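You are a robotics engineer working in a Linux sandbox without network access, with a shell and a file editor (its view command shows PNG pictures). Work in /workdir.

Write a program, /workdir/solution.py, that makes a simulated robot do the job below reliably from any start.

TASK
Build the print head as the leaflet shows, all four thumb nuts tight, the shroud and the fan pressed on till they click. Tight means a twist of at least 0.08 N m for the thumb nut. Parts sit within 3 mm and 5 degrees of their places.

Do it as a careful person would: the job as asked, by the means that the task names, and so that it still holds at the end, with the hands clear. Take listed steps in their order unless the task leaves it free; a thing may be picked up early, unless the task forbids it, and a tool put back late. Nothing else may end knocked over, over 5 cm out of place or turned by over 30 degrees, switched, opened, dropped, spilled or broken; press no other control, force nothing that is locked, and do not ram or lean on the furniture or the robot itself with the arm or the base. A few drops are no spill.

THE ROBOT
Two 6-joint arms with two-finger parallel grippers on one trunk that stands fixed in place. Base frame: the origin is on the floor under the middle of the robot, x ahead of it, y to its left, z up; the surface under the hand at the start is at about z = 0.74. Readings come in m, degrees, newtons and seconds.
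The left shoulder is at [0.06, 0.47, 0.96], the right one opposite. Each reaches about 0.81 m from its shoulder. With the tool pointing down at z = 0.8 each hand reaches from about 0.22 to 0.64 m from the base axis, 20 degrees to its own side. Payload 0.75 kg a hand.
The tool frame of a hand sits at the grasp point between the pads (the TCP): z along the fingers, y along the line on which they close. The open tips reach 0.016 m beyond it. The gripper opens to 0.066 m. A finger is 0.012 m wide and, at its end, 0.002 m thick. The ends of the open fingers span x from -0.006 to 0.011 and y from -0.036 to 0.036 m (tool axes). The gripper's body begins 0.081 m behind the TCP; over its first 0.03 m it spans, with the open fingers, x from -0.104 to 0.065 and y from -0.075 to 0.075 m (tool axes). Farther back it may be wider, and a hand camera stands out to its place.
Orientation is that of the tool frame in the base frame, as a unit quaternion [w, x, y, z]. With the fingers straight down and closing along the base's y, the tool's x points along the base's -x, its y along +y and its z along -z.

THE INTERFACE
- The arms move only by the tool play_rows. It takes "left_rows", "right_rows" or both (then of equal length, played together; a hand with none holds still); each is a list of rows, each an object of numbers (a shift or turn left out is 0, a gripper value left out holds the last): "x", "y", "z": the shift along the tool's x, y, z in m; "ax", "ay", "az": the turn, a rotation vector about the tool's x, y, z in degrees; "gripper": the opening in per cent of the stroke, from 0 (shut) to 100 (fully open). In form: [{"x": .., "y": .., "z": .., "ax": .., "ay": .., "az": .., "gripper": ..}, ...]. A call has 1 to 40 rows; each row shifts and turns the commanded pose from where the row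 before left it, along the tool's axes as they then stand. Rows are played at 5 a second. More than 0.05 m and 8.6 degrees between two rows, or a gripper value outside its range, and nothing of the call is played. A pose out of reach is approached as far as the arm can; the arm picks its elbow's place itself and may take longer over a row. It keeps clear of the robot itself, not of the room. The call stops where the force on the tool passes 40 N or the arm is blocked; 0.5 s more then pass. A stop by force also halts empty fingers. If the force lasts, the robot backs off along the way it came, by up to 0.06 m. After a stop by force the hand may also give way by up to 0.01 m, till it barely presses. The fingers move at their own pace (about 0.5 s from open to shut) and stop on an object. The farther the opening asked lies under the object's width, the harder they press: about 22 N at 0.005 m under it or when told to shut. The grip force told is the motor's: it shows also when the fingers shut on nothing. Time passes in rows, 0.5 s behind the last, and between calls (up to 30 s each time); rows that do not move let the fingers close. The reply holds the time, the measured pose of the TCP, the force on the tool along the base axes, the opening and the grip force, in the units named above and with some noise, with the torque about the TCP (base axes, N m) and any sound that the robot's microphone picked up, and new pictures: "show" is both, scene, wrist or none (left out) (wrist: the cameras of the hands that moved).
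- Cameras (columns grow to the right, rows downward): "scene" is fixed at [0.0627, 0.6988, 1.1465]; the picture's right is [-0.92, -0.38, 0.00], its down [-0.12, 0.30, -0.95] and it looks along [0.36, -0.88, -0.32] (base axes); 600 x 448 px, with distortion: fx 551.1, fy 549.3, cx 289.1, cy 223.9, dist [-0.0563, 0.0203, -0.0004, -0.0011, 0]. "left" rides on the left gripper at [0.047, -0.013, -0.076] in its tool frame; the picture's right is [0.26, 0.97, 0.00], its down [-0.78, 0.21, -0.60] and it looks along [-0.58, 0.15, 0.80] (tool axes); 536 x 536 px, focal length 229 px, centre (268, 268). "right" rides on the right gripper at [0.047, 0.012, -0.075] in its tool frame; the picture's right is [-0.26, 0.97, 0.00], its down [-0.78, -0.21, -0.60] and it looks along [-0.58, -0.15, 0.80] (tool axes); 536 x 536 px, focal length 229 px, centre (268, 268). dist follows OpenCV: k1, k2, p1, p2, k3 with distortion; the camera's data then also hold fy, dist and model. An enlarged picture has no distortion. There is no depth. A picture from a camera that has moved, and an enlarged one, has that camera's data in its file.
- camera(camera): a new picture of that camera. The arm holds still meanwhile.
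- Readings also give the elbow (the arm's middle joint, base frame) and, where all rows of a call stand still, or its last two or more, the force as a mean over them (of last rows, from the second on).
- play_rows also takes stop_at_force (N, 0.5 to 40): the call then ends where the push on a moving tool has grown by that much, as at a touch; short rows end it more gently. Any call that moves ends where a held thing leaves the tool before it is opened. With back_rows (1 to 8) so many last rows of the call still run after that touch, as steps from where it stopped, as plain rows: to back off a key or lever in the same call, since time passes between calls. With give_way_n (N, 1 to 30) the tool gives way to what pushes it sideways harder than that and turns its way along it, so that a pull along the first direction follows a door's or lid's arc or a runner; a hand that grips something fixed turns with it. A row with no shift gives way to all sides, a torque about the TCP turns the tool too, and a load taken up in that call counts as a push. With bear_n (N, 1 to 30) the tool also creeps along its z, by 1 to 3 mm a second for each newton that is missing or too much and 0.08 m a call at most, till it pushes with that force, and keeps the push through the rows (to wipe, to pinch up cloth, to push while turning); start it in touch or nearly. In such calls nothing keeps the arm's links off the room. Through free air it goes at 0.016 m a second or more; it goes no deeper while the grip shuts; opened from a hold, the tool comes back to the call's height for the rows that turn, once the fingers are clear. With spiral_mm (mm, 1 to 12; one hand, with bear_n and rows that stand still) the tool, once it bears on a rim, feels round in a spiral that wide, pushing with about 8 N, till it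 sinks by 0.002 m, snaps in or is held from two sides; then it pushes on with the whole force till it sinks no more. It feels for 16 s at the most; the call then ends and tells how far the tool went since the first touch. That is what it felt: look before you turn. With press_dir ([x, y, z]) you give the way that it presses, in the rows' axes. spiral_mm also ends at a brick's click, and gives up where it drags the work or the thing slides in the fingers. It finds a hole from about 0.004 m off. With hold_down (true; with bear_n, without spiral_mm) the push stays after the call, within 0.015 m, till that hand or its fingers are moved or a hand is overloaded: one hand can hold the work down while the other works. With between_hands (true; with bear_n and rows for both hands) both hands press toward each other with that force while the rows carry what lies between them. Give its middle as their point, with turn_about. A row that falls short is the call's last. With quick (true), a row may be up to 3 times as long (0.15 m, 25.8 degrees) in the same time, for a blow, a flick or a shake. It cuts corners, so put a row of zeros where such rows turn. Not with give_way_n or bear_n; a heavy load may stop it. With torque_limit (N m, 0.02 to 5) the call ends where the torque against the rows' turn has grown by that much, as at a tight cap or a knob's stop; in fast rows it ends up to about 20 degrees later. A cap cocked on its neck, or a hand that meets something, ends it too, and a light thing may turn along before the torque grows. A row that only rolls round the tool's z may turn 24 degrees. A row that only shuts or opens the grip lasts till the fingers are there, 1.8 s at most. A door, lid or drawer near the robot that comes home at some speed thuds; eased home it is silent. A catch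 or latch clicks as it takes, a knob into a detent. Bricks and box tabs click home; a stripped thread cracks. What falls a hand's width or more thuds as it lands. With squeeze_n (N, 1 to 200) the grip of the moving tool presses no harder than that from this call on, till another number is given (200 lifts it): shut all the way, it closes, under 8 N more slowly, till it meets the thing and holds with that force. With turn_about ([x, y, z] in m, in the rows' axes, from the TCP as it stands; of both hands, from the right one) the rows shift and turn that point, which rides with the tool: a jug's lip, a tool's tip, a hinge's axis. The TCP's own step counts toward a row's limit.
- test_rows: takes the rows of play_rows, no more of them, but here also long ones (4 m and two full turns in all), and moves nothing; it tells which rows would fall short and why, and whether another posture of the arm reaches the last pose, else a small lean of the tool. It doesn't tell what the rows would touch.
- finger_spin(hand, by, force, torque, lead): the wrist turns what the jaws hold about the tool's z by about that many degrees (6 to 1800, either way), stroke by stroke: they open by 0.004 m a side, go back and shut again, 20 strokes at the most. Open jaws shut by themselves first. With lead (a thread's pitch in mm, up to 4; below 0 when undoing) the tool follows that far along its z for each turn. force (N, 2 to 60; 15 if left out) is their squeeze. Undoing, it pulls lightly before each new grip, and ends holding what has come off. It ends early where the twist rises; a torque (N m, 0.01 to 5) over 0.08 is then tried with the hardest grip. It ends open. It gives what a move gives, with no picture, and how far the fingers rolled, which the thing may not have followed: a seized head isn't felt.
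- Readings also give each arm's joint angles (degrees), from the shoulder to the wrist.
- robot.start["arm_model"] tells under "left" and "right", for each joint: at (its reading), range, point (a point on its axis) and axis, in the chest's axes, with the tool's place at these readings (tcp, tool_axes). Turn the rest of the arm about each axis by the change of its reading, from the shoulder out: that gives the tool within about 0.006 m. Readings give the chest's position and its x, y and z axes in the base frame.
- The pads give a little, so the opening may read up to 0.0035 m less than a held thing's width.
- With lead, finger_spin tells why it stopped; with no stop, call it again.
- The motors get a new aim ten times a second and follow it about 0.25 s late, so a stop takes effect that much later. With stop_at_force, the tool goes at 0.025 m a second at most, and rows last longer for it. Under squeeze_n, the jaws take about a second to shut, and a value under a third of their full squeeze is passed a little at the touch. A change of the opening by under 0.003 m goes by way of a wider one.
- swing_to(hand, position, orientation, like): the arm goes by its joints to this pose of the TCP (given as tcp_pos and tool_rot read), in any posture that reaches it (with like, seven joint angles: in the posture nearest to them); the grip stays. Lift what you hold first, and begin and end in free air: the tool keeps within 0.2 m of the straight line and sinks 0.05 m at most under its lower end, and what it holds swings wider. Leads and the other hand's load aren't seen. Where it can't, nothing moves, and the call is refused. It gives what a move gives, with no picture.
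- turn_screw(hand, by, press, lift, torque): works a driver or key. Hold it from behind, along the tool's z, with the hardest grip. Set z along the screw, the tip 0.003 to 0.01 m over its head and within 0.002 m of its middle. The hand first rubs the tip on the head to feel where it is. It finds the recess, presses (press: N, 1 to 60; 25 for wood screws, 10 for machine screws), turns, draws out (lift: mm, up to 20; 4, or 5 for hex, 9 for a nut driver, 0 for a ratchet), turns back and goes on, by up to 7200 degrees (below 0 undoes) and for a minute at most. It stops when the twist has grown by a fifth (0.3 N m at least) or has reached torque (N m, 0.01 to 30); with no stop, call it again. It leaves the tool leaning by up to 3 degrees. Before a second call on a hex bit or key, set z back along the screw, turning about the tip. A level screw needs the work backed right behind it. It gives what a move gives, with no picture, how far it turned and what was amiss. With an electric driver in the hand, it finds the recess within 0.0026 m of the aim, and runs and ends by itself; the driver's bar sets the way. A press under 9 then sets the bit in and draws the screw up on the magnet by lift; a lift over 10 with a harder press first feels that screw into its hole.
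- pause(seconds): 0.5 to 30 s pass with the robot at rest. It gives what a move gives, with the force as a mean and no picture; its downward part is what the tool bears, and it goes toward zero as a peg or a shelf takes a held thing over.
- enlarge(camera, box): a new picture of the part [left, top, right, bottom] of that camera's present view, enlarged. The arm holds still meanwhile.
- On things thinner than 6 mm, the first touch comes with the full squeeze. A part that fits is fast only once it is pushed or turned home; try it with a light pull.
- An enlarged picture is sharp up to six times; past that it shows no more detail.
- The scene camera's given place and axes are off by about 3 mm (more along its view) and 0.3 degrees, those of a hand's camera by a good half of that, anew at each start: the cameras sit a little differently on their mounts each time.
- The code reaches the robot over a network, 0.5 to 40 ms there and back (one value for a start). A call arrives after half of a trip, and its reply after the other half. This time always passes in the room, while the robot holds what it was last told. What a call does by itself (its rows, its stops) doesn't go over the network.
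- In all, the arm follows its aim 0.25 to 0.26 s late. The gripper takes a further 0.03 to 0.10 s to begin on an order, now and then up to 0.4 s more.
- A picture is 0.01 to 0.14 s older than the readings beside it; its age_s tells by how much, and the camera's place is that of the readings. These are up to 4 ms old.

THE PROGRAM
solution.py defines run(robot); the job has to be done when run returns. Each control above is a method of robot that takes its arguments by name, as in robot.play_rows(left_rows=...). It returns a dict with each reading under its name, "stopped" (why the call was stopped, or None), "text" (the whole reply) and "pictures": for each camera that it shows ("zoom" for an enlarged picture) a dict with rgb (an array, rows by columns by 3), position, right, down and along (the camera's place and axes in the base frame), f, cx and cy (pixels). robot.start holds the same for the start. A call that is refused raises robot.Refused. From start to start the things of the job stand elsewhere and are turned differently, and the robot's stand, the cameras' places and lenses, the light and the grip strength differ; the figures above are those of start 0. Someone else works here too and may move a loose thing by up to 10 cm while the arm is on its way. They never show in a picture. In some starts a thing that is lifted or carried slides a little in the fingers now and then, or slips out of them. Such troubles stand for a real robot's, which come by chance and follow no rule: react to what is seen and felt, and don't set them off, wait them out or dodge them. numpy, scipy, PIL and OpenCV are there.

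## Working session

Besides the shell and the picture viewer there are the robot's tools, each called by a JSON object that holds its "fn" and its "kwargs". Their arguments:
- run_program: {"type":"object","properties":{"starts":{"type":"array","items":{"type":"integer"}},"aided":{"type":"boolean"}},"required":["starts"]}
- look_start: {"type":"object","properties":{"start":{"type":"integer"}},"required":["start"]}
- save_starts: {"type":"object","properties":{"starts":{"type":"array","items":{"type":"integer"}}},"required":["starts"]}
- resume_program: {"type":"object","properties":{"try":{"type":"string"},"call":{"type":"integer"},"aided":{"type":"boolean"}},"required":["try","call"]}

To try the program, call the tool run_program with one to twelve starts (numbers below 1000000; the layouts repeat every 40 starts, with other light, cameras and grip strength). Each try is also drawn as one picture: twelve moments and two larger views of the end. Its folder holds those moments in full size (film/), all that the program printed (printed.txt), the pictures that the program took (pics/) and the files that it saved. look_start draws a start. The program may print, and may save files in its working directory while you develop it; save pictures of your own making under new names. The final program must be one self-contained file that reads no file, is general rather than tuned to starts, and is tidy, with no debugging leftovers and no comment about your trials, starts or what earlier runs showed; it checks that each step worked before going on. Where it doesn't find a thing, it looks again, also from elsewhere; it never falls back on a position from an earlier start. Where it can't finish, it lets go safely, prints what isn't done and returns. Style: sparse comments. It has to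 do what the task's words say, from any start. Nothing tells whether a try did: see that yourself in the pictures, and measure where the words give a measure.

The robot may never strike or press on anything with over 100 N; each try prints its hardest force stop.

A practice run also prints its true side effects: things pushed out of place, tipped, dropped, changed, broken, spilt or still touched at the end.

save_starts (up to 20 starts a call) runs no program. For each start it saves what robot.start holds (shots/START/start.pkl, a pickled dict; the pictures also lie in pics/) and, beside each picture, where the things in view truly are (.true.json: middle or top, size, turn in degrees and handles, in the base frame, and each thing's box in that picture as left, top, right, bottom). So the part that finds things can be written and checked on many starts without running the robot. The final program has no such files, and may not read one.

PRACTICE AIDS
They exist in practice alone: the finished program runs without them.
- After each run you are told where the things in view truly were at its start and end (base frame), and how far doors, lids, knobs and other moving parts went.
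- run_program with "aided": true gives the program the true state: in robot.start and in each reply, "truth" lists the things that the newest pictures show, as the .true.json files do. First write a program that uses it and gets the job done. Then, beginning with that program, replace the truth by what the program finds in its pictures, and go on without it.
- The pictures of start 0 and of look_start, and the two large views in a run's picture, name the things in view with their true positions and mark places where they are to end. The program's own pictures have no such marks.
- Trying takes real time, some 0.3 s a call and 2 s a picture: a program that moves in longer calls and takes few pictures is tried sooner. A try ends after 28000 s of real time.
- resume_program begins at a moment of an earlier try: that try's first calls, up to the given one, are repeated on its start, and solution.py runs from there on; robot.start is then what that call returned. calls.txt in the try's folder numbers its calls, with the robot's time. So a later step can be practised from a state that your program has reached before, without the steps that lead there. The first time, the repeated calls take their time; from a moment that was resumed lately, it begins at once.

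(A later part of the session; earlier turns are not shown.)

{"fn": "run_program", "kwargs": {"starts": [8,19,40,42,43,45,47,56,44,46,50,51], "aided": true}}

```text
start 8: the program ran to its end; ended at 1387 s after 1269 calls; force stops 0; side effects: none; picture: runs/036_start8/film.png
truly, at the start (base frame, m): carriage plate middle [0.578, 0.092, 0.76], turned 163.0 degrees; round spacer middle [0.326, -0.092, 0.744], turned -173.0 degrees; carriage wheel middle [0.39, -0.195, 0.745], turned 30.0 degrees; round spacer middle [0.362, -0.075, 0.744], turned -105.0 degrees; carriage wheel middle [0.453, 0.122, 0.745], turned 10.0 degrees; hex spacer middle [0.593, -0.01, 0.744], turned 60.0 degrees; carriage wheel middle [0.62, -0.214, 0.745], turned 162.0 degrees; hex spacer middle [0.652, 0.206, 0.744], turned 163.0 degrees; carriage wheel middle [0.365, 0.119, 0.745], turned -15.0 degrees; hot end mount middle [0.502, 0.246, 0.753], turned -119.0 degrees; hot end middle [0.374, 0.225, 0.751], turned 85.0 degrees; thumb nut middle [0.629, -0.307, 0.745], turned -11.0 degrees; thumb nut middle [0.454, -0.206, 0.745], turned 160.0 degrees; thumb nut middle [0.524, -0.286, 0.745], turned -30.0 degrees; thumb nut middle [0.496, -0.18, 0.745], turned -74.0 degrees; fan shroud middle [0.46, -0.061, 0.755], turned 2.0 degrees
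truly, at the end (base frame, m): carriage plate middle [0.373, -0.007, 0.76], turned 156.0 degrees; round spacer middle [0.398, -0.05, 0.75], turned 71.0 degrees; carriage wheel middle [0.398, -0.05, 0.76], turned -54.0 degrees; round spacer middle [0.325, -0.018, 0.75], turned -23.0 degrees; carriage wheel middle [0.422, 0.005, 0.76], turned 47.0 degrees; carriage wheel middle [0.348, 0.037, 0.76], turned -177.0 degrees; carriage wheel middle [0.325, -0.019, 0.76], turned -143.0 degrees; hot end mount middle [0.373, -0.007, 0.778], turned 157.0 degrees; hot end middle [0.374, 0.225, 0.751], turned 85.0 degrees; thumb nut middle [0.629, -0.307, 0.745], turned -11.0 degrees; thumb nut middle [0.398, -0.05, 0.779], turned -38.0 degrees; thumb nut middle [0.324, -0.018, 0.779], turned 157.0 degrees; thumb nut middle [0.314, 0.174, 0.745], turned -57.0 degrees; fan shroud middle [0.46, -0.061, 0.755], turned 2.0 degrees; hot end fan middle [0.34, -0.146, 0.745], turned -38.0 degrees; blue lead middle [0.396, -0.42, 0.743]

start 19: the program ran to its end; ended at 1082 s after 953 calls; force stops 0; side effects: none; picture: runs/036_start19/film.png
truly, at the start (base frame, m): carriage plate middle [0.466, 0.113, 0.76], turned -166.0 degrees; carriage wheel middle [0.438, -0.251, 0.745], turned 116.0 degrees; round spacer middle [0.341, 0.289, 0.744], turned -139.0 degrees; carriage wheel middle [0.482, -0.029, 0.745], turned -90.0 degrees; hex spacer middle [0.589, 0.005, 0.744], turned -170.0 degrees; carriage wheel middle [0.421, -0.023, 0.745], turned -126.0 degrees; hex spacer middle [0.346, 0.105, 0.744], turned -82.0 degrees; carriage wheel middle [0.668, -0.248, 0.745], turned -134.0 degrees; hot end mount middle [0.524, 0.245, 0.753], turned -105.0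 degrees; hot end middle [0.328, -0.119, 0.751], turned 164.0 degrees; thumb nut middle [0.374, 0.003, 0.745], turned 140.0 degrees; thumb nut middle [0.421, -0.335, 0.745], turned -26.0 degrees; thumb nut middle [0.331, 0.025, 0.745], turned -23.0 degrees; thumb nut middle [0.647, 0.052, 0.745], turned 110.0 degrees; fan shroud middle [0.402, -0.139, 0.755], turned -119.0 degrees; hot end fan middle [0.502, -0.171, 0.745], turned -167.0 degrees
truly, at the end (base frame, m): carriage plate middle [0.396, 0.224, 0.76], turned -42.0 degrees; carriage wheel middle [0.347, 0.229, 0.76], turned 14.0 degrees; carriage wheel middle [0.446, 0.219, 0.76], turned 20.0 degrees; carriage wheel middle [0.387, 0.274, 0.76], turned 46.0 degrees; hex spacer middle [0.347, 0.229, 0.75], turned 94.0 degrees; carriage wheel middle [0.406, 0.175, 0.76], turned -165.0 degrees; hot end mount middle [0.396, 0.224, 0.778], turned -42.0 degrees; hot end middle [0.398, 0.226, 0.784], turned -42.0 degrees; thumb nut middle [0.446, 0.22, 0.779], turned -145.0 degrees; thumb nut middle [0.347, 0.229, 0.779], turned 153.0 degrees; thumb nut middle [0.387, 0.273, 0.779], turned -54.0 degrees; thumb nut middle [0.406, 0.175, 0.779], turned -127.0 degrees; fan shroud middle [0.396, 0.224, 0.789], turned -42.0 degrees; hot end fan middle [0.396, 0.224, 0.804], turned -132.0 degrees; blue lead middle [0.396, -0.47, 0.743]; guide post middle [0.505, 0.429, 0.776], turned -90.0 degrees

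start 40: the program ran to its end; ended at 1140 s after 1041 calls; force stops 0; side effects: none; picture: runs/036_start40/film.png
truly, at the start (base frame, m): carriage plate middle [0.445, -0.043, 0.76], turned -86.0 degrees; round spacer middle [0.537, -0.117, 0.744], turned 172.0 degrees; carriage wheel middle [0.318, -0.034, 0.745], turned -101.0 degrees; round spacer middle [0.305, 0.084, 0.744], turned -10.0 degrees; carriage wheel middle [0.33, 0.032, 0.745], turned 40.0 degrees; hex spacer middle [0.445, 0.201, 0.744], turned -169.0 degrees; carriage wheel middle [0.573, -0.312, 0.745], turned 93.0 degrees; hex spacer middle [0.364, -0.03, 0.744], turned -70.0 degrees; carriage wheel middle [0.499, -0.299, 0.745], turned 24.0 degrees; hot end mount middle [0.551, 0.09, 0.753], turned -101.0 degrees; hot end middle [0.369, 0.099, 0.751], turned -56.0 degrees; thumb nut middle [0.571, -0.043, 0.745], turned 142.0 degrees; thumb nut middle [0.605, -0.195, 0.745], turned 30.0 degrees; thumb nut middle [0.362, -0.221, 0.745], turned 172.0 degrees; thumb nut middle [0.414, -0.201, 0.745], turned -3.0 degrees; fan shroud middle [0.499, -0.192, 0.755], turned 91.0 degrees
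truly, at the end (base frame, m): carriage plate middle [0.33, -0.027, 0.76], turned -134.0 degrees; carriage wheel middle [0.324, -0.077, 0.76], turned 80.0 degrees; round spacer middle [0.379, -0.02, 0.75], turned 6.0 degrees; carriage wheel middle [0.38, -0.02, 0.76], turned 101.0 degrees; hex spacer middle [0.281, -0.035, 0.75], turned 90.0 degrees; carriage wheel middle [0.281, -0.035, 0.76], turned -30.0 degrees; carriage wheel middle [0.337, 0.022, 0.76], turned 68.0 degrees; hot end mount middle [0.33, -0.027, 0.778], turned -135.0 degrees; hot end middle [0.332, -0.028, 0.784], turned -135.0 degrees; thumb nut middle [0.281, -0.035, 0.779], turned -58.0 degrees; thumb nut middle [0.337, 0.022, 0.779], turned -115.0 degrees; thumb nut middle [0.38, -0.02, 0.779], turned -63.0 degrees; thumb nut middle [0.324, -0.077, 0.779], turned 174.0 degrees; fan shroud middle [0.33, -0.027, 0.789], turned -135.0 degrees; hot end fan middle [0.33, -0.027, 0.804], turned 45.0 degrees; guide post middle [0.455, 0.379, 0.776], turned -90.0 degrees

start 42: the program ran to its end; ended at 1014 s after 964 calls; force stops 0; side effects: none; picture: runs/036_start42/film.png
truly, at the start (base frame, m): carriage plate middle [0.571, 0.015, 0.76], turned 38.0 degrees; round spacer middle [0.268, -0.193, 0.744], turned 148.0 degrees; carriage wheel middle [0.418, -0.323, 0.745], turned 6.0 degrees; round spacer middle [0.499, -0.095, 0.744], turned -57.0 degrees; carriage wheel middle [0.597, -0.155, 0.745], turned -92.0 degrees; hex spacer middle [0.337, 0.117, 0.744], turned 0.0 degrees; carriage wheel middle [0.251, -0.102, 0.745], turned -13.0 degrees; hex spacer middle [0.289, -0.128, 0.744], turned -40.0 degrees; carriage wheel middle [0.615, -0.284, 0.745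], turned 138.0 degrees; hot end mount middle [0.416, 0.011, 0.753], turned -128.0 degrees; hot end middle [0.467, 0.12, 0.751], turned -80.0 degrees; thumb nut middle [0.259, -0.238, 0.745], turned 17.0 degrees; thumb nut middle [0.402, -0.102, 0.745], turned -33.0 degrees; thumb nut middle [0.275, 0.096, 0.745], turned 13.0 degrees; thumb nut middle [0.372, -0.185, 0.745], turned 60.0 degrees; fan shroud middle [0.307, -0.071, 0.755], turned 82.0 degrees
truly, at the end (base frame, m): carriage plate middle [0.4, -0.265, 0.76], turned -33.0 degrees; round spacer middle [0.382, -0.218, 0.75], turned 136.0 degrees; carriage wheel middle [0.382, -0.218, 0.76], turned 4.0 degrees; round spacer middle [0.449, -0.261, 0.75], turned -116.0 degrees; carriage wheel middle [0.417, -0.311, 0.76], turned 178.0 degrees; hex spacer middle [0.417, -0.311, 0.75], turned -122.0 degrees; carriage wheel middle [0.449, -0.261, 0.76], turned -71.0 degrees; hex spacer middle [0.35, -0.269, 0.75], turned 104.0 degrees; carriage wheel middle [0.35, -0.269, 0.76], turned -16.0 degrees; hot end mount middle [0.399, -0.265, 0.778], turned -32.0 degrees; hot end middle [0.4, -0.263, 0.784], turned -32.0 degrees; thumb nut middle [0.449, -0.261, 0.779], turned 107.0 degrees; thumb nut middle [0.35, -0.269, 0.779], turned 54.0 degrees; thumb nut middle [0.417, -0.312, 0.779], turned 144.0 degrees; thumb nut middle [0.382, -0.218, 0.779], turned 140.0 degrees; fan shroud middle [0.399, -0.265, 0.789], turned 148.0 degrees

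start 43: the program ran to its end; ended at 1789 s after 1757 calls; force stops 0; side effects: none; picture: runs/036_start43/film.png
truly, at the start (base frame, m): carriage plate middle [0.551, 0.367, 0.76], turned -170.0 degrees; round spacer middle [0.336, 0.136, 0.744], turned 45.0 degrees; carriage wheel middle [0.422, 0.381, 0.745], turned -31.0 degrees; round spacer middle [0.422, 0.318, 0.744], turned 153.0 degrees; carriage wheel middle [0.37, 0.024, 0.745], turned -146.0 degrees; hex spacer middle [0.263, 0.185, 0.744], turned 70.0 degrees; carriage wheel middle [0.474, 0.118, 0.745], turned -105.0 degrees; hex spacer middle [0.435, 0.131, 0.744], turned 101.0 degrees; carriage wheel middle [0.284, 0.227, 0.745], turned -59.0 degrees; hot end mount middle [0.418, 0.227, 0.753], turned 11.0 degrees; hot end middle [0.276, 0.112, 0.751], turned -159.0 degrees; thumb nut middle [0.558, -0.189, 0.745], turned 19.0 degrees; thumb nut middle [0.475, -0.089, 0.745], turned -130.0 degrees; thumb nut middle [0.398, -0.039, 0.745], turned 1.0 degrees; thumb nut middle [0.372, -0.096, 0.745], turned 61.0 degrees; fan shroud middle [0.551, 0.083, 0.755], turned -143.0 degrees
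truly, at the end (base frame, m): carriage plate middle [0.548, 0.395, 0.76], turned 146.0 degrees; round spacer middle [0.498, 0.393, 0.75], turned -48.0 degrees; carriage wheel middle [0.498, 0.393, 0.76], turned 164.0 degrees; carriage wheel middle [0.598, 0.397, 0.76], turned -103.0 degrees; hex spacer middle [0.598, 0.397, 0.75], turned 102.0 degrees; carriage wheel middle [0.532, 0.442, 0.76], turned -3.0 degrees; hex spacer middle [0.532, 0.442, 0.75], turned 177.0 degrees; hot end mount middle [0.548, 0.395, 0.778], turned 146.0 degrees; hot end middle [0.276, 0.112, 0.751], turned -159.0 degrees; thumb nut middle [0.598, 0.397, 0.779], turned -110.0 degrees; thumb nut middle [0.498, 0.393, 0.779], turned 70.0 degrees; thumb nut middle [0.564, 0.348, 0.779], turned -158.0 degrees; thumb nut middle [0.605, 0.302, 0.745], turned 71.0 degrees; fan shroud middle [0.551, 0.083, 0.755], turned -143.0 degrees; hot end fan middle [0.374, -0.243, 0.745], turned -77.0 degrees; blue lead middle [0.346, -0.37, 0.743]

start 45: the program ran to its end; ended at 1009 s after 869 calls; force stops 0; side effects: none; picture: runs/036_start45/film.png
truly, at the start (base frame, m): carriage plate middle [0.456, -0.006, 0.76], turned -90.0 degrees; round spacer middle [0.273, 0.013, 0.744], turned -120.0 degrees; carriage wheel middle [0.462, -0.232, 0.745], turned 89.0 degrees; round spacer middle [0.553, 0.092, 0.744], turned 62.0 degrees; carriage wheel middle [0.356, -0.127, 0.745], turned -111.0 degrees; hex spacer middle [0.531, 0.041, 0.744], turned 51.0 degrees; carriage wheel middle [0.437, -0.142, 0.745], turned 63.0 degrees; hex spacer middle [0.292, 0.245, 0.744], turned 126.0 degrees; carriage wheel middle [0.634, 0.059, 0.745], turned -95.0 degrees;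 hot end mount middle [0.441, 0.182, 0.753], turned -11.0 degrees; hot end middle [0.596, -0.018, 0.751], turned 57.0 degrees; thumb nut middle [0.451, -0.093, 0.745], turned -162.0 degrees; thumb nut middle [0.501, -0.098, 0.745], turned -3.0 degrees; thumb nut middle [0.365, -0.06, 0.745], turned -23.0 degrees; thumb nut middle [0.588, 0.058, 0.745], turned 7.0 degrees; fan shroud middle [0.541, -0.196, 0.755], turned 159.0 degrees
truly, at the end (base frame, m): carriage plate middle [0.301, 0.001, 0.76], turned 147.0 degrees; carriage wheel middle [0.251, -0.003, 0.76], turned -123.0 degrees; round spacer middle [0.251, -0.003, 0.75], turned -72.0 degrees; carriage wheel middle [0.318, -0.047, 0.76], turned 138.0 degrees; hex spacer middle [0.285, 0.048, 0.75], turned -111.0 degrees; carriage wheel middle [0.351, 0.004, 0.76], turned -32.0 degrees; hex spacer middle [0.351, 0.004, 0.75], turned -110.0 degrees; carriage wheel middle [0.285, 0.048, 0.76], turned 39.0 degrees; hot end mount middle [0.301, 0.0, 0.778], turned 147.0 degrees; hot end middle [0.3, -0.001, 0.784], turned 147.0 degrees; thumb nut middle [0.251, -0.002, 0.779], turned -91.0 degrees; thumb nut middle [0.351, 0.004, 0.779], turned 111.0 degrees; thumb nut middle [0.318, -0.046, 0.779], turned -53.0 degrees; thumb nut middle [0.284, 0.048, 0.779], turned 115.0 degrees; fan shroud middle [0.301, 0.0, 0.789], turned 146.0 degrees; hot end fan middle [0.301, 0.0, 0.804], turned 57.0 degrees

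start 47: the program ran to its end; ended at 1028 s after 867 calls; force stops 0; side effects: none; picture: runs/036_start47/film.png
truly, at the start (base frame, m): carriage plate middle [0.405, -0.001, 0.76], turned 151.0 degrees; round spacer middle [0.378, 0.213, 0.744], turned -54.0 degrees; carriage wheel middle [0.336, -0.364, 0.745], turned -21.0 degrees; round spacer middle [0.512, 0.041, 0.744], turned -106.0 degrees; carriage wheel middle [0.245, 0.02, 0.745], turned -17.0 degrees; hex spacer middle [0.304, -0.027, 0.744], turned -30.0 degrees; carriage wheel middle [0.368, -0.225, 0.745], turned 30.0 degrees; hex spacer middle [0.356, 0.13, 0.744], turned 71.0 degrees; carriage wheel middle [0.407, -0.116, 0.745], turned 55.0 degrees; hot end mount middle [0.543, 0.227, 0.753], turned -87.0 degrees; hot end middle [0.309, 0.209, 0.751], turned -147.0 degrees; thumb nut middle [0.544, 0.002, 0.745], turned -142.0 degrees; thumb nut middle [0.577, -0.197, 0.745], turned 14.0 degrees; thumb nut middle [0.267, -0.155, 0.745], turned -108.0 degrees; thumb nut middle [0.565, 0.043, 0.745], turned 104.0 degrees; fan shroud middle [0.477, -0.117, 0.755], turned 8.0 degrees
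truly, at the end (base frame, m): carriage plate middle [0.348, -0.02, 0.76], turned 108.0 degrees; carriage wheel middle [0.331, -0.067, 0.76], turned -117.0 degrees; round spacer middle [0.307, 0.009, 0.75], turned 118.0 degrees; carriage wheel middle [0.388, -0.048, 0.76], turned -27.0 degrees; carriage wheel middle [0.307, 0.009, 0.76], turned 73.0 degrees; carriage wheel middle [0.364, 0.028, 0.76], turned 63.0 degrees; hot end mount middle [0.348, -0.02, 0.778], turned 108.0 degrees; hot end middle [0.346, -0.021, 0.784], turned 108.0 degrees; thumb nut middle [0.388, -0.048, 0.779], turned 13.0 degrees; thumb nut middle [0.307, 0.009, 0.779], turned 165.0 degrees; thumb nut middle [0.331, -0.067, 0.779], turned -8.0 degrees; thumb nut middle [0.364, 0.028, 0.779], turned -133.0 degrees; fan shroud middle [0.348, -0.02, 0.789], turned -72.0 degrees; hot end fan middle [0.348, -0.02, 0.804], turned -72.0 degrees; blue lead middle [0.296, -0.42, 0.743]; blue plug middle [0.413, -0.395, 0.746], turned -90.0 degrees

start 56: the program ran to its end; ended at 169 s after 174 calls; force stops 0; side effects: ph base is still touched; picture: runs/036_start56/film.png
truly, at the start (base frame, m): carriage plate middle [0.526, 0.098, 0.76], turned -93.0 degrees; round spacer middle [0.42, 0.096, 0.744], turned -34.0 degrees; carriage wheel middle [0.366, -0.115, 0.745], turned 113.0 degrees; round spacer middle [0.583, 0.293, 0.744], turned 70.0 degrees; carriage wheel middle [0.656, -0.233, 0.745], turned -162.0 degrees; hex spacer middle [0.451, 0.022, 0.744], turned 62.0 degrees; carriage wheel middle [0.392, 0.023, 0.745], turned -178.0 degrees; hex spacer middle [0.296, 0.402, 0.744], turned -25.0 degrees; carriage wheel middle [0.323, 0.153, 0.745],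 turned 43.0 degrees; hot end mount middle [0.432, 0.312, 0.753], turned -27.0 degrees; hot end middle [0.529, -0.071, 0.751], turned -109.0 degrees; thumb nut middle [0.56, -0.02, 0.745], turned -101.0 degrees; thumb nut middle [0.642, -0.153, 0.745], turned 78.0 degrees; thumb nut middle [0.425, -0.026, 0.745], turned -119.0 degrees; thumb nut middle [0.403, 0.132, 0.745], turned -82.0 degrees; fan shroud middle [0.508, -0.291, 0.755], turned -13.0 degrees
truly, at the end (base frame, m): carriage plate middle [0.385, 0.402, 0.913], turned -33.0 degrees; round spacer middle [0.31, 0.052, 0.744], turned -44.0 degrees; carriage wheel middle [0.366, -0.115, 0.745], turned 113.0 degrees; round spacer middle [0.583, 0.293, 0.744], turned 70.0 degrees; carriage wheel middle [0.656, -0.233, 0.745], turned -162.0 degrees; hex spacer middle [0.361, -0.04, 0.744], turned 121.0 degrees; carriage wheel middle [0.32, 0.224, 0.745], turned -157.0 degrees; hex spacer middle [0.296, 0.402, 0.744], turned -25.0 degrees; carriage wheel middle [0.323, 0.153, 0.745], turned 43.0 degrees; hot end mount middle [0.432, 0.312, 0.753], turned -27.0 degrees; hot end middle [0.529, -0.071, 0.751], turned -109.0 degrees; thumb nut middle [0.56, -0.02, 0.745], turned -101.0 degrees; thumb nut middle [0.642, -0.153, 0.745], turned 78.0 degrees; thumb nut middle [0.425, -0.026, 0.745], turned -119.0 degrees; thumb nut middle [0.403, 0.132, 0.745], turned -82.0 degrees; fan shroud middle [0.508, -0.291, 0.755], turned -13.0 degrees

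start 44: the program ran to its end; ended at 1092 s after 966 calls; force stops 0; side effects: none; picture: runs/036_start44/film.png
truly, at the start (base frame, m): carriage plate middle [0.565, -0.232, 0.76], turned 157.0 degrees; round spacer middle [0.414, -0.168, 0.744], turned 70.0 degrees; carriage wheel middle [0.488, 0.099, 0.745], turned 40.0 degrees; round spacer middle [0.413, 0.063, 0.744], turned 15.0 degrees; carriage wheel middle [0.462, -0.068, 0.745], turned -19.0 degrees; hex spacer middle [0.271, 0.023, 0.744], turned -44.0 degrees; carriage wheel middle [0.324, 0.038, 0.745], turned 116.0 degrees; hex spacer middle [0.373, 0.07, 0.744], turned 101.0 degrees; carriage wheel middle [0.395, -0.108, 0.745], turned 92.0 degrees; hot end mount middle [0.535, 0.237, 0.753], turned -41.0 degrees; hot end middle [0.287, 0.216, 0.751], turned -3.0 degrees; thumb nut middle [0.557, -0.122, 0.745], turned 40.0 degrees; thumb nut middle [0.527, -0.073, 0.745], turned 74.0 degrees; thumb nut middle [0.263, -0.018, 0.745], turned 25.0 degrees; thumb nut middle [0.582, 0.012, 0.745], turned -51.0 degrees; fan shroud middle [0.395, -0.399, 0.755], turned -29.0 degrees
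truly, at the end (base frame, m): carriage plate middle [0.396, 0.204, 0.76], turned 124.0 degrees; carriage wheel middle [0.349, 0.221, 0.76], turned -122.0 degrees; carriage wheel middle [0.399, 0.254, 0.76], turned -138.0 degrees; carriage wheel middle [0.393, 0.155, 0.76], turned 92.0 degrees; carriage wheel middle [0.443, 0.187, 0.76], turned 138.0 degrees; hot end mount middle [0.396, 0.204, 0.778], turned 124.0 degrees; hot end middle [0.395, 0.203, 0.784], turned 124.0 degrees; thumb nut middle [0.349, 0.221, 0.779], turned -126.0 degrees; thumb nut middle [0.443, 0.187, 0.779], turned -94.0 degrees; thumb nut middle [0.393, 0.154, 0.779], turned 145.0 degrees; thumb nut middle [0.399, 0.254, 0.779], turned 107.0 degrees; fan shroud middle [0.396, 0.204, 0.789], turned 123.0 degrees; hot end fan middle [0.396, 0.204, 0.804], turned 123.0 degrees; blue lead middle [0.346, -0.47, 0.743]; blue plug middle [0.462, -0.445, 0.746], turned -90.0 degrees; blue plug middle [0.462, -0.495, 0.746], turned -90.0 degrees

start 46: the program ran to its end; ended at 1096 s after 982 calls; force stops 0; side effects: none; picture: runs/036_start46/film.png
truly, at the start (base frame, m): carriage plate middle [0.434, 0.085, 0.76], turned 92.0 degrees; round spacer middle [0.284, -0.11, 0.744], turned 69.0 degrees; carriage wheel middle [0.274, -0.022, 0.745], turned -108.0 degrees; round spacer middle [0.445, -0.039, 0.744], turned 158.0 degrees; carriage wheel middle [0.432, -0.395, 0.745], turned -7.0 degrees; hex spacer middle [0.624, 0.079, 0.744], turned -134.0 degrees; carriage wheel middle [0.562, -0.141, 0.745], turned -141.0 degrees; hex spacer middle [0.384, 0.311, 0.744], turned 51.0 degrees; carriage wheel middle [0.313, -0.216, 0.745], turned 116.0 degrees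; hot end mount middle [0.537, 0.228, 0.753], turned 179.0 degrees; hot end middle [0.347, 0.248, 0.751], turned -5.0 degrees; thumb nut middle [0.565, -0.328, 0.745], turned -49.0 degrees; thumb nut middle [0.358, 0.029, 0.745], turned 33.0 degrees; thumb nut middle [0.413, -0.268, 0.745], turned -86.0 degrees; thumb nut middle [0.482, -0.093, 0.745], turned 161.0 degrees; fan shroud middle [0.473, -0.235, 0.755], turned -151.0 degrees
truly, at the end (base frame, m): carriage plate middle [0.332, -0.021, 0.76], turned 46.0 degrees; round spacer middle [0.283, -0.029, 0.75], turned 129.0 degrees; carriage wheel middle [0.326, -0.071, 0.76], turned -167.0 degrees; round spacer middle [0.339, 0.029, 0.75], turned 174.0 degrees; carriage wheel middle [0.339, 0.029, 0.76], turned 56.0 degrees; hex spacer middle [0.382, -0.013, 0.75], turned 89.0 degrees; carriage wheel middle [0.382, -0.013, 0.76], turned -142.0 degrees; carriage wheel middle [0.283, -0.029, 0.76], turned 162.0 degrees; hot end mount middle [0.332, -0.021, 0.778], turned 46.0 degrees; hot end middle [0.33, -0.02, 0.784], turned 46.0 degrees; thumb nut middle [0.326, -0.07, 0.779], turned 141.0 degrees; thumb nut middle [0.339, 0.029, 0.779], turned 133.0 degrees; thumb nut middle [0.283, -0.029, 0.779], turned 74.0 degrees; thumb nut middle [0.382, -0.013, 0.779], turned -21.0 degrees; fan shroud middle [0.332, -0.021, 0.789], turned -134.0 degrees; hot end fan middle [0.332, -0.021, 0.804], turned 46.0 degrees

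start 50: the program ran to its end; ended at 976 s after 885 calls; force stops 0; side effects: none; picture: runs/036_start50/film.png
truly, at the start (base frame, m): carriage plate middle [0.453, -0.078, 0.76], turned -79.0 degrees; round spacer middle [0.456, 0.227, 0.744], turned 90.0 degrees; carriage wheel middle [0.321, -0.282, 0.745], turned -159.0 degrees; round spacer middle [0.306, 0.067, 0.744], turned -141.0 degrees; carriage wheel middle [0.465, -0.322, 0.745], turned -40.0 degrees; hex spacer middle [0.381, 0.121, 0.744], turned 104.0 degrees; carriage wheel middle [0.336, -0.35, 0.745], turned -56.0 degrees; hex spacer middle [0.407, 0.253, 0.744], turned -168.0 degrees; carriage wheel middle [0.548, -0.035, 0.745], turned 101.0 degrees; hot end mount middle [0.487, 0.126, 0.753], turned 130.0 degrees; hot end middle [0.336, -0.157, 0.751], turned 136.0 degrees; thumb nut middle [0.436, -0.241, 0.745], turned -171.0 degrees; thumb nut middle [0.254, 0.012, 0.745], turned -157.0 degrees; thumb nut middle [0.366, -0.446, 0.745], turned -66.0 degrees; thumb nut middle [0.413, -0.201, 0.745], turned -98.0 degrees; fan shroud middle [0.553, -0.13, 0.755], turned -103.0 degrees
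truly, at the end (base frame, m): carriage plate middle [0.305, -0.002, 0.76], turned 178.0 degrees; carriage wheel middle [0.343, -0.034, 0.76], turned 135.0 degrees; carriage wheel middle [0.346, 0.026, 0.76], turned -31.0 degrees; carriage wheel middle [0.264, -0.031, 0.76], turned 133.0 degrees; hex spacer middle [0.346, 0.026, 0.75], turned -35.0 degrees; carriage wheel middle [0.266, 0.029, 0.76], turned -81.0 degrees; hot end mount middle [0.305, -0.002, 0.778], turned 178.0 degrees; hot end middle [0.305, -0.005, 0.784], turned 178.0 degrees; thumb nut middle [0.346, 0.026, 0.779], turned -50.0 degrees; thumb nut middle [0.343, -0.034, 0.779], turned -96.0 degrees; thumb nut middle [0.263, -0.031, 0.779], turned 72.0 degrees; thumb nut middle [0.266, 0.029, 0.779], turned 94.0 degrees; fan shroud middle [0.305, -0.002, 0.789], turned -2.0 degrees; hot end fan middle [0.305, -0.002, 0.804], turned -92.0 degrees; blue lead middle [0.346, -0.52, 0.743]; axle holder middle [0.455, 0.444, 0.747], turned -90.0 degrees

start 51: the program ran to its end; ended at 1161 s after 1068 calls; force stops 0; side effects: none; picture: runs/036_start51/film.png
truly, at the start (base frame, m): carriage plate middle [0.591, 0.01, 0.76], turned 20.0 degrees; round spacer middle [0.365, -0.013, 0.744], turned 22.0 degrees; carriage wheel middle [0.401, -0.241, 0.745], turned 155.0 degrees; round spacer middle [0.63, 0.113, 0.744], turned 91.0 degrees; carriage wheel middle [0.444, -0.092, 0.745], turned -156.0 degrees; hex spacer middle [0.31, -0.008, 0.744], turned 25.0 degrees; carriage wheel middle [0.311, -0.227, 0.745], turned -45.0 degrees; hex spacer middle [0.333, -0.058, 0.744], turned 101.0 degrees; carriage wheel middle [0.593, -0.265, 0.745], turned -170.0 degrees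; hot end mount middle [0.552, 0.245, 0.753], turned 23.0 degrees; hot end middle [0.413, 0.222, 0.751], turned -135.0 degrees; thumb nut middle [0.648, -0.092, 0.745], turned 174.0 degrees; thumb nut middle [0.449, -0.375, 0.745], turned -58.0 degrees; thumb nut middle [0.396, 0.129, 0.745], turned -151.0 degrees; thumb nut middle [0.493, -0.233, 0.745], turned -5.0 degrees; fan shroud middle [0.456, 0.021, 0.755], turned -8.0 degrees
truly, at the end (base frame, m): carriage plate middle [0.369, -0.159, 0.76], turned -64.0 degrees; round spacer middle [0.379, -0.11, 0.75], turned -9.0 degrees; carriage wheel middle [0.414, -0.182, 0.76], turned 86.0 degrees; round spacer middle [0.414, -0.182, 0.75], turned -49.0 degrees; carriage wheel middle [0.325, -0.136, 0.76], turned 3.0 degrees; hex spacer middle [0.36, -0.208, 0.75], turned -156.0 degrees; carriage wheel middle [0.379, -0.11, 0.76], turned -109.0 degrees; hex spacer middle [0.325, -0.136, 0.75], turned -95.0 degrees; carriage wheel middle [0.36, -0.208, 0.76], turned 79.0 degrees; hot end mount middle [0.37, -0.159, 0.778], turned -64.0 degrees; hot end middle [0.371, -0.159, 0.784], turned -64.0 degrees; thumb nut middle [0.36, -0.209, 0.779], turned -18.0 degrees; thumb nut middle [0.379, -0.11, 0.779], turned 44.0 degrees; thumb nut middle [0.325, -0.137, 0.779], turned -132.0 degrees; thumb nut middle [0.414, -0.182, 0.779], turned 84.0 degrees; fan shroud middle [0.37, -0.159, 0.789], turned -64.0 degrees
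```

```bash
cd /workdir; for s in 8 19 40 42 43 45 47 56 44 46 50 51; do echo "#### $s"; grep -E 'Trying|Stopped|built|All parts|HEARD|While|END|slid|== site|forget|STOP.*(force|block)' runs/036_start$s/log.txt | cut -c1-200; echo "wrench:" $(grep WRENCH runs/036_start$s/log.txt | awk '{printf "%s", substr($2,1,1)}'); done
```

```text
#### 8
== site [0.36 0.01] ['fan']
== site [0.36 0.01] []
Trying again: there is no nut within reach.
Trying again: there is no nut within reach.
Trying again: there is no nut within reach.
Trying again: there is no nut within reach.
Trying again: there is no nut within reach.
Trying again: there is no nut within reach.
Trying again: there is no nut within reach.
Trying again: there is no nut within reach.
Stopped: too many setbacks. Not fitted: nut, nut, hotend, shroud, fan.
END clock 1387 calls 1269 real 2244
wrench: TFT
#### 19
== site [0.36 0.2 ] []
  HEARD 899 snap
  HEARD 938 snap
The print head is built.
END clock 1082 calls 953 real 2159
wrench: FTTTT
#### 40
== site [ 0.33 -0.01] ['wheel', 'wheel', 'hex']
== site [ 0.33 -0.01] ['wheel', 'hex']
== site [ 0.33 -0.01] ['hex']
== site [ 0.33 -0.01] []
== site [ 0.33 -0.01] []
    slid [330.  -12.5] [ 0.82  0.81 -0.24  0.28  0.04  0.07] press -1.8
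  HEARD 992 snap
  HEARD 1032 snap
The print head is built.
END clock 1140 calls 1041 real 2314
wrench: TTTFFT
#### 42
== site [ 0.37 -0.2 ] ['nut']
== site [ 0.37 -0.2 ] []
== site [ 0.36 -0.2 ] []
  HEARD 919 snap
Trying again: the fan is not where it was.
  HEARD 957 snap
The print head is built.
END clock 1014 calls 964 real 2268
wrench: TTTT
#### 43
Trying again: the mount is not where it was.
Trying again: the nut is not on its post.
Trying again: there is no nut within reach.
Trying again: there is no nut within reach.
Trying again: there is no nut within reach.
Trying again: there is no nut within reach.
Trying again: there is no nut within reach.
Trying again: there is no nut within reach.
Trying again: there is no nut within reach.
Trying again: there is no nut within reach.
Stopped: too many setbacks. Not fitted: nut, hotend, shroud, fan.
END clock 1789 calls 1757 real 2965
wrench: TTT
#### 45
== site [0.34 0.04] []
== site [0.33 0.03] []
    slid [330.  25.] [-0.46  0.39 -0.75 -0.07 -0.08 -0.01] press -2.1
  HEARD 830 snap
  HEARD 860 snap
The print head is built.
END clock 1009 calls 869 real 2183
wrench: TTTFT
#### 47
== site [ 0.34 -0.01] ['hex']
== site [ 0.34 -0.01] []
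  HEARD 831 snap
  HEARD 852 snap
The print head is built.
END clock 1028 calls 867 real 2200
wrench: TTTT
#### 56
== site [0.34 0.01] ['wheel']
== site [0.34 0.01] []
Trying again: the plate did not come down to the table.
  forget round [417.85 100.55]
Trying again: the plate did not come down to the table.
Trying again: the plate did not come down to the table.
Trying again: the plate did not come down to the table.
Trying again: the plate did not come down to the table.
Trying again: the plate did not come down to the table.
Trying again: the plate did not come down to the table.
Trying again: the plate did not come down to the table.
Stopped: too many setbacks. Not fitted: round, round, hex, hex, wheel, wheel, wheel, wheel, mount, nut, nut, nut, nut, hotend, shroud, fan.
While laying a part down, the plate did not come down to the table.
END clock 169 calls 174 real 290
wrench:
#### 44
== site [0.39 0.19] []
  HEARD 917 snap
  HEARD 959 snap
The print head is built.
END clock 1092 calls 966 real 2269
wrench: FTTTT
#### 46
== site [0.35 0.  ] ['nut']
== site [0.35 0.  ] []
  HEARD 918 snap
Trying again: the fan is not where it was.
  HEARD 975 snap
The print head is built.
END clock 1096 calls 982 real 2218
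wrench: FTTTT
#### 50
== site [ 0.35 -0.02] []
== site [0.31 0.  ] []
    slid [310.   0.] [ 0.26 -0.02 -0.79  0.11 -0.03 -0.3 ] press -3.3
  HEARD 851 snap
  HEARD 878 snap
The print head is built.
END clock 976 calls 885 real 2151
wrench: TTTFT
#### 51
== site [ 0.37 -0.14] []
Trying again: the wheel is not where it was.
  HEARD 948 snap
Trying again: the fan would not go on.
Trying again: the fan did not come down to the table.
Trying again: the fan did not come down to the table.
Trying again: the fan did not come down to the table.
Trying again: the fan did not come down to the table.
  HEARD 1059 snap
The print head is built.
END clock 1161 calls 1068 real 2288
wrench: TTFTT
```

```bash
cd /workdir; grep -v -E 'settle' runs/036_start56/log.txt | sed -n '/== site/,$p' | head -60 | cut -c1-230
```

```text
== site [0.34 0.01] ['wheel']
== pick wheel [390.53  27.16] left tilt 0 0 width 0.024 clock 51
   pic 58 (call 76, 61 s) plate 0.81/77 s1 [-0.1, 0.8, 0.1]; shroud 0.67/259 s1 [1.5, -0.8, -1.4]; hotend 0.76/182 s1 [0.4, 0.4, -0.1]; wheel 0.86/102 s0 [0.5, 0.2, -0.5]; wheel 0.77/87 s2 [2.3, -2.7, -1.8] +4/4
   pic 59 (call 78, 63 s) plate 0.76/44 s8 [1.0, -0.2, 1.3]; shroud 0.69/260 s1 [-0.1, -0.7, -0.7]; hotend 0.79/160 s3 [0.1, 0.1, -0.6]; wheel 0.82/102 s5 [-0.6, -0.0, -0.8]; wheel 0.75/86 s1 [1.8, -2.0, -1.0] +3/3
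    TRUE wheel [0.392, 0.023, 0.745] yaw -178.0 tilt 0 [0.74, 0.751] mine [390.6  27.7 740. ]
    closed 0.0226 [-0.44  0.83  1.48 -0.08  0.06  0.16]
   pic 60 (call 83, 70 s) plate 0.73/365 s2 [1.1, 1.5, 0.4]; mount 0.83/116 s3 [1.6, -1.0, -0.0]; fan 0.79/198 s1 [0.7, -1.0, -0.1]; nut 0.83/53 s3 [0.0, -0.6, 0.5]; !nut 0.49/61 s0 [1.1, -1.3, -0.6] +0/0
    grip 0.93/91 s1 [ 4.26  0.19 16.72] moved [-0.17  0.2   0.2   0.24  0.43  0.12] w 0.0226
   pic 61 (call 84, 70 s)  +0/0
    down [315.  227.5] [-0.56  0.36 -0.62  0.52  0.12 -0.11] press 4.4
   pic 62 (call 88, 74 s) plate 0.77/400 s1 [-0.1, 0.6, 0.0]; mount 0.88/242 s1 [0.3, -0.4, 0.2]; fan 0.80/207 s1 [1.1, -1.1, -0.3]; wheel 0.88/102 s0 [0.4, -0.6, -0.4]; nut 0.84/69 s1 [0.8, -0.8, -0.6] +2/3
    TRUE wheel [0.32, 0.224, 0.745] yaw -157.0 tilt 0 [0.74, 0.75] mine [315.6 227.  740. ]
== site [0.34 0.01] []
== pick plate [523.47 105.26] left tilt 0 0 width 0.005 clock 74
   pic 63 (call 90, 78 s) plate 0.80/203 s1 [0.3, 0.3, -0.7]; fan 0.83/220 s1 [0.8, -1.1, -0.8]; nut 0.88/59 s1 [-0.7, -0.0, -0.2]; round 0.68/106 s0 [-0.0, -0.1, -0.2] +0/0
   pic 64 (call 92, 80 s) plate 0.72/195 s1 [0.0, -0.2, -0.5]; fan 0.83/220 s1 [0.9, -0.8, -0.5]; nut 0.78/19 s0 [-0.1, 0.1, 0.0]; round 0.62/106 s0 [0.0, -0.0, 0.3] +0/0
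    TRUE plate [0.526, 0.098, 0.76] yaw -93.0 tilt 0 [0.74, 0.78] mine [524.  105.6 740. ]
    closed 0.004 [-0.37  0.58  0.71  0.21  0.12  0.14]
   pic 65 (call 97, 86 s) hotend 0.87/16 s1 [0.7, 1.0, 0.1]; wheel 0.85/102 s1 [0.8, 0.8, 0.3]; nut 0.76/69 s1 [0.7, 0.1, -0.6] +0/0
    grip 0.09/73 s1 [-45.92  -6.88  28.05] moved [-0.65  0.05 -1.45  0.09 -1.43  0.1 ] w 0.0038
    grip 0.11/74 s0 [-45.57  -7.32  28.48] moved [-0.3  -0.39 -1.02  0.65  0.05  0.57] w 0.0038
   pic 66 (call 98, 86 s)  +0/0
Trying again: the plate did not come down to the table.
   pic 67 (call 104, 93 s) wheel 0.89/102 s1 [0.4, 0.2, -1.3]; nut 0.88/70 s1 [1.0, 0.3, -2.0]; !round 0.08/106 s0 [0.1, 0.0, -0.2] +0/0
  forget round [417.85 100.55]
   spot pic  [308.  54.] ['round']
   pic 68 (call 106, 93 s) round 0.71/106 c1.00 s0 +0/0
  found round [308.26  55.15] 0 0.71 1.00
   pic 69 (call 108, 96 s) mount 0.88/150 s1 [0.2, -0.2, -0.3]; nut 0.86/69 s0 [-0.2, -0.3, -0.4]; !hex 0.02/30 s0 [-0.0, -0.0, 0.0] +0/0
    grip 0.08/71 s0 [-45.37  -7.16  29.56] moved [-0.1  -0.23  0.06  0.02  0.08  0.24] w 0.0036
    grip 0.12/68 s0 [-45.51  -8.21  29.29] moved [-0.24 -1.28 -0.21 -0.28 -0.01  1.93] w 0.0036
   pic 70 (call 109, 96 s)  +0/0
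Trying again: the plate did not come down to the table.
   pic 71 (call 115, 103 s) mount 0.83/362 s0 [0.0, 0.3, -0.3]; nut 0.81/69 s0 [-0.1, -0.4, -0.1]; nut 0.85/70 s1 [0.1, -1.4, -0.7]; !hex 0.04/93 s0 [0.0, -0.0, -0.0]; round 0.73/106 s1 [-0.9, -0.8, 2.1] +0/0
   pic 72 (call 117, 105 s) mount 0.87/190 s0 [-0.1, -0.2, 0.1]; nut 0.85/69 s0 [-0.1, -0.3, -0.4] +0/0
    grip 0.10/73 s1 [-45.92  -6.68  28.42] moved [-0.65  0.25 -1.08  0.05 -1.03 -0.12] w 0.0038
    grip 0.14/22 s4 [-57.43  -7.07  21.49] moved [-12.16  -0.15  -8.    -0.03  -7.25   0.19] w 0.0038
   pic 73 (call 118, 105 s)  +0/0
Trying again: the plate did not come down to the table.
   pic 74 (call 124, 113 s) mount 0.83/368 s0 [0.2, 0.0, -0.5]; nut 0.79/70 s0 [-0.1, -0.3, -0.0]; nut 0.85/70 s1 [0.0, -1.5, -0.7]; !hex 0.04/93 s0 [-0.1, -0.1, -0.1]; round 0.75/106 s1 [-1.3, -0.9, 2.6] +0/0
   pic 75 (call 126, 115 s) mount 0.88/235 s0 [-0.2, 0.0, 0.3]; nut 0.86/68 s0 [0.2, 0.0, -0.5] +0/0
    grip 0.08/73 s0 [-45.76  -6.94  28.87] moved [-0.49 -0.01 -0.63 -0.06 -0.5   0.14] w 0.0038
    grip 0.12/72 s0 [-45.27  -8.44  26.82] moved [ 0.   -1.51 -2.68  0.2  -0.76  1.94] w 0.0038
   pic 76 (call 127, 115 s)  +0/0
Trying again: the plate did not come down to the table.
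   pic 77 (call 133, 123 s) mount 0.83/340 s0 [0.2, -0.1, -0.5]; nut 0.82/69 s0 [-0.0, -0.3, -0.1]; nut 0.85/70 s0 [0.1, -1.4, -1.2]; !hex 0.03/64 s0 [-0.0, 0.0, 0.1]; round 0.75/106 s0 [-0.8, -0.7, 1.6] +0/0
   pic 78 (call 135, 125 s) mount 0.80/114 s0 [-0.0, 0.0, -0.1]; nut 0.86/69 s1 [-0.3, -0.5, -0.1]; round 0.70/108 s1 [-0.8, -0.3, 1.1] +0/0
    grip 0.14/72 s1 [-45.24  -6.95  30.  ] moved [ 0.03 -0.02  0.5  -0.2   0.45 -0.21] w 0.0038
    grip 0.14/72 s0 [-45.07  -6.47  30.07] moved [ 0.21  0.46  0.57 -1.16  0.87 -0.36] w 0.0038
   pic 79 (call 136, 125 s)  +0/0
Trying again: the plate did not come down to the table.
   pic 80 (call 142, 133 s) mount 0.85/332 s0 [0.1, -0.1, -0.4]; hotend 0.68/41 s0 [0.2, 0.0, -0.2]; nut 0.83/69 s0 [-0.2, -0.5, -0.9]; nut 0.84/46 s1 [-0.2, -0.5, -0.0]; !hex 0.05/93 s0 [-0.0, 0.0, -0.0] +1/1
   pic 81 (call 144, 135 s) mount 0.88/150 s0 [-0.2, -0.1, 0.2]; nut 0.83/59 s1 [0.0, 0.4, -0.7] +0/0
    grip 0.08/73 s0 [-45.87  -6.87  29.76] moved [-0.6   0.06  0.26  0.05  0.17 -0.22] w 0.0038
    grip 0.09/72 s0 [-45.58  -8.14  28.44] moved [-0.31 -1.21 -1.06 -0.69 -0.56  1.22] w 0.0038
   pic 82 (call 145, 135 s)  +0/0
Trying again: the plate did not come down to the table.
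   pic 83 (call 151, 144 s) mount 0.82/289 s0 [0.1, -0.3, -0.1]; nut 0.83/68 s0 [-0.0, -0.4, -0.7]; nut 0.81/70 s0 [0.1, -1.4, -1.3]; !hex 0.03/42 s0 [-0.0, 0.0, 0.0]; round 0.71/106 s1 [-1.1, -0.9, 2.0] +1/1
   pic 84 (call 153, 146 s) mount 0.88/193 s0 [0.3, -0.1, 0.2]; nut 0.87/69 s0 [-0.1, -0.3, -0.4] +0/0
    grip 0.11/72 s1 [-45.66  -6.8   28.48] moved [-0.39  0.13 -1.02 -0.   -0.85  0.11] w 0.0038
```

```bash
cd /workdir; grep -v -E 'settle' runs/036_start51/log.txt | sed -n '/== pick fan/,$p' | head -120 | cut -c1-200
```

```text
== pick fan [ 455.22 -183.63] right tilt 0 0 width 0.04 clock 1058
   pic 342 (call 955, 1061 s) plate 0.57/310 s1 [-0.0, 0.1, -0.1]; fan 0.87/203 s0 [-0.2, 0.2, 0.2] +0/0
   pic 343 (call 957, 1063 s) plate 0.64/204 s1 [-0.2, -0.0, 0.1]; fan 0.88/203 s0 [-0.1, 0.0, 0.3] +0/0
    closed 0.0389 [ 0.36  0.4   0.45  0.45 -0.72  0.16]
   pic 344 (call 963, 1071 s) plate 0.73/400 s1 [0.2, 0.1, 0.6] +0/0
    grip 0.41/194 s6 [ 5.62 -0.3  19.97] moved [ 2.47 -0.37  1.43  0.01  1.04 -0.17] w 0.0389
    grip 0.41/195 s0 [ 5.61 -0.29 20.01] moved [ 2.45 -0.36  1.47 -0.01  1.   -0.18] w 0.0389
   pic 345 (call 964, 1071 s) plate 0.73/105 s1 [0.2, 0.1, 0.1] +0/0
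   pic 346 (call 966, 1072 s) plate 0.69/400 s1 [-0.3, -0.2, 0.1] +0/0
    grip 0.35/194 s13 [ 5.15  0.78 20.73] moved [ 1.99  0.71  2.19  0.19  0.12 -0.12] w 0.0389
    grip 0.35/194 s1 [ 5.29  0.87 20.45] moved [2.14 0.8  1.91 0.69 0.95 0.22] w 0.0389
   pic 347 (call 967, 1072 s) plate 0.63/73 s1 [-0.1, 0.1, 0.1] +0/0
   pic 348 (call 969, 1073 s) plate 0.73/400 s0 [0.2, -0.1, 0.2] +0/0
    grip 0.40/194 s10 [ 3.96  0.71 20.95] moved [ 0.8   0.64  2.41 -0.34  0.14 -0.12] w 0.0389
    grip 0.40/194 s1 [ 3.95  0.75 20.95] moved [ 0.8   0.68  2.41 -0.86  0.1  -0.2 ] w 0.0389
   pic 349 (call 970, 1073 s) plate 0.70/136 s1 [0.1, 0.0, 0.2] +0/0
   pic 350 (call 972, 1075 s) plate 0.71/400 s1 [-0.1, 0.1, -0.2] +0/0
    grip 0.39/197 s6 [ 5.61 -0.31 19.87] moved [ 2.46 -0.38  1.33  0.05  2.17 -0.15] w 0.0389
    grip 0.39/197 s0 [ 5.6  -0.32 19.89] moved [ 2.45 -0.39  1.35  0.03  2.14 -0.16] w 0.0389
   pic 351 (call 973, 1075 s) plate 0.72/61 s2 [0.1, 0.2, -0.0] +0/0
   pic 352 (call 975, 1076 s) plate 0.71/400 s1 [-0.1, -0.1, -0.1] +0/0
    grip 0.38/197 s6 [ 5.61 -0.3  19.86] moved [ 2.46 -0.37  1.32  0.07  2.29 -0.12] w 0.0389
    grip 0.38/197 s0 [ 5.6  -0.31 19.87] moved [ 2.45 -0.38  1.33  0.08  2.31 -0.13] w 0.0389
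   pic 353 (call 976, 1076 s) plate 0.68/72 s1 [-0.0, 0.1, 0.1] +0/0
   pic 354 (call 978, 1077 s) plate 0.73/400 s0 [0.0, -0.1, -0.0] +0/0
    grip 0.38/197 s6 [ 5.51 -0.28 20.01] moved [ 2.36 -0.35  1.48  0.07  2.16 -0.13] w 0.0389
    grip 0.38/197 s0 [ 5.5  -0.29 20.04] moved [ 2.34 -0.36  1.5   0.1   2.08 -0.12] w 0.0389
   pic 355 (call 979, 1077 s) plate 0.74/117 s1 [0.1, 0.1, 0.1] +0/0
   pic 356 (call 981, 1078 s) plate 0.73/400 s1 [-0.0, -0.2, -0.1] +0/0
    grip 0.45/195 s9 [ 4.99  0.44 20.67] moved [ 1.84  0.37  2.13  0.05  2.79 -0.22] w 0.0389
    grip 0.43/195 s1 [ 4.95  0.46 20.76] moved [ 1.8   0.39  2.22  0.19  2.58 -0.12] w 0.0389
   pic 357 (call 982, 1078 s) plate 0.73/76 s1 [0.1, 0.0, -0.0] +0/0
   pic 358 (call 984, 1080 s) plate 0.72/400 s0 [-0.2, 0.0, 0.1] +0/0
    grip 0.37/194 s13 [ 5.21  0.82 20.63] moved [ 2.06  0.75  2.09  0.3   0.31 -0.03] w 0.0389
    grip 0.37/194 s1 [ 5.2   0.82 20.61] moved [2.05 0.75 2.07 0.65 0.66 0.1 ] w 0.0389
   pic 359 (call 985, 1080 s) plate 0.71/96 s1 [0.0, 0.1, 0.2] +0/0
Trying again: the fan would not go on.
   pic 360 (call 989, 1084 s) plate 0.74/400 s0 [-0.1, -0.2, -0.3] +0/0
   pic 361 (call 991, 1087 s) plate 0.58/137 s1 [-0.4, 0.4, 0.9] +0/0
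    grip 0.43/194 s10 [ 3.94  0.69 20.94] moved [ 0.78  0.62  2.4  -0.24 -0.02 -0.14] w 0.0389
    grip 0.43/194 s1 [ 3.94  0.75 20.9 ] moved [ 0.79  0.68  2.36 -0.56 -0.07 -0.22] w 0.0389
   pic 362 (call 992, 1087 s)  +0/0
Trying again: the fan did not come down to the table.
   pic 363 (call 998, 1094 s) plate 0.73/400 s1 [-0.3, 0.1, 0.8] +0/0
   pic 364 (call 1000, 1096 s) plate 0.51/133 s0 [-0.1, 0.0, 0.4] +0/0
    grip 0.42/195 s9 [ 4.06  0.72 20.67] moved [ 0.91  0.65  2.14 -0.32  0.56 -0.21] w 0.0389
    grip 0.43/194 s1 [ 4.06  0.79 20.64] moved [ 0.9   0.72  2.1  -1.13  0.46 -0.35] w 0.0389
   pic 365 (call 1001, 1096 s)  +0/0
Trying again: the fan did not come down to the table.
   pic 366 (call 1007, 1103 s) plate 0.72/400 s1 [0.1, 0.2, 0.8] +0/0
   pic 367 (call 1009, 1105 s)  +0/0
    grip 0.41/194 s8 [ 4.06  0.68 20.43] moved [ 0.91  0.61  1.89 -0.41  0.23 -0.17] w 0.0389
    grip 0.42/194 s1 [ 4.05  0.74 20.44] moved [ 0.9   0.66  1.91 -1.13  0.19 -0.3 ] w 0.0389
   pic 368 (call 1010, 1105 s)  +0/0
Trying again: the fan did not come down to the table.
   pic 369 (call 1016, 1111 s) plate 0.70/400 s1 [-0.0, 0.3, 0.7] +0/0
   pic 370 (call 1018, 1114 s)  +0/0
    grip 0.41/194 s8 [ 4.13  0.71 20.22] moved [ 0.98  0.64  1.69 -0.46  0.41 -0.21] w 0.0389
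    grip 0.42/195 s1 [ 4.12  0.8  20.22] moved [ 0.97  0.73  1.68 -1.65  0.4  -0.42] w 0.0389
   pic 371 (call 1019, 1114 s)  +0/0
Trying again: the fan did not come down to the table.
   pic 372 (call 1025, 1120 s) plate 0.71/400 s1 [-0.3, 0.2, 0.9] +0/0
   pic 373 (call 1027, 1122 s)  +0/0
    grip 0.91/191 s10 [ 3.85 -0.02 21.59] moved [ 0.69 -0.09  3.06 -0.07  0.68 -0.14] w 0.0389
   pic 374 (call 1028, 1122 s)  +0/0
    down [ 390.  -322.5] [-0.65 -0.68 -0.18 -0.21 -0.02  0.04] press 2.3
   pic 375 (call 1032, 1126 s) plate 0.59/96 s0 [-0.4, 0.1, 0.5]; fan 0.85/203 s0 [0.4, 0.1, -0.3] +0/0
== pick fan [ 390.85 -321.77] right tilt 0 0 width 0.04 clock 1126
   pic 376 (call 1034, 1128 s) plate 0.58/105 s1 [0.3, 0.1, 0.3]; fan 0.85/203 s0 [0.2, -0.0, -0.2] +0/0
   pic 377 (call 1036, 1129 s) fan 0.88/203 s0 [-0.3, 0.1, -0.1] +0/0
    closed 0.0389 [-0.96 -0.57 -0.23 -0.01  0.02  0.02]
   pic 378 (call 1041, 1135 s) plate 0.71/400 s0 [0.0, -0.3, 0.2] +0/0
    grip 0.86/191 s0 [ 4.79 -0.1  19.13] moved [ 0.17 -0.09 -0.1  -0.2   0.06 -0.09] w 0.0389
   pic 379 (call 1042, 1135 s) plate 0.68/89 s1 [0.1, 0.0, 0.3] +0/0
   pic 380 (call 1049, 1142 s) plate 0.73/400 s0 [0.0, -0.0, -0.0] +0/0
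    off [ 0.17 -0.1   2.41 -0.    0.02  0.05] press 0.2 [1.79 1.67 3.47]
   pic 381 (call 1053, 1146 s) plate 0.72/400 s0 [0.3, 0.0, 0.1] +0/0
    grip 0.82/191 s0 [ 4.81 -0.09 19.09] moved [ 0.02  0.   -0.04  0.04 -0.01  0.01] w 0.0389
   pic 382 (call 1054, 1146 s) plate 0.74/97 s2 [0.1, 0.1, 0.1] +0/0
    off [-0.29 -0.19  2.34 -0.09 -0.06 -0.05] press 0.2 [1.79 1.67 3.47]
  HEARD 1059 snap
    bear 10 press 11.2 [-1.8 -2.5 13.7]
    CLICKS 2
   pic 383 (call 1065, 1157 s) plate 0.73/400 s0 [-0.3, -0.0, -0.0] +0/0
    rests 0.84/165 c0.95 above 0.4 [ 0.01  0.06  0.17  0.32 -0.26  0.23]
   pic 384 (call 1066, 1157 s) plate 0.72/400 s1 [-0.0, -0.0, 0.0] +0/0
    TRUE plate [0.369, -0.159, 0.76] yaw -64.0 tilt 0 [0.74, 0.78] mine [ 364.8 -162.   740. ]
The print head is built.
END clock 1161 calls 1068 real 2288
```

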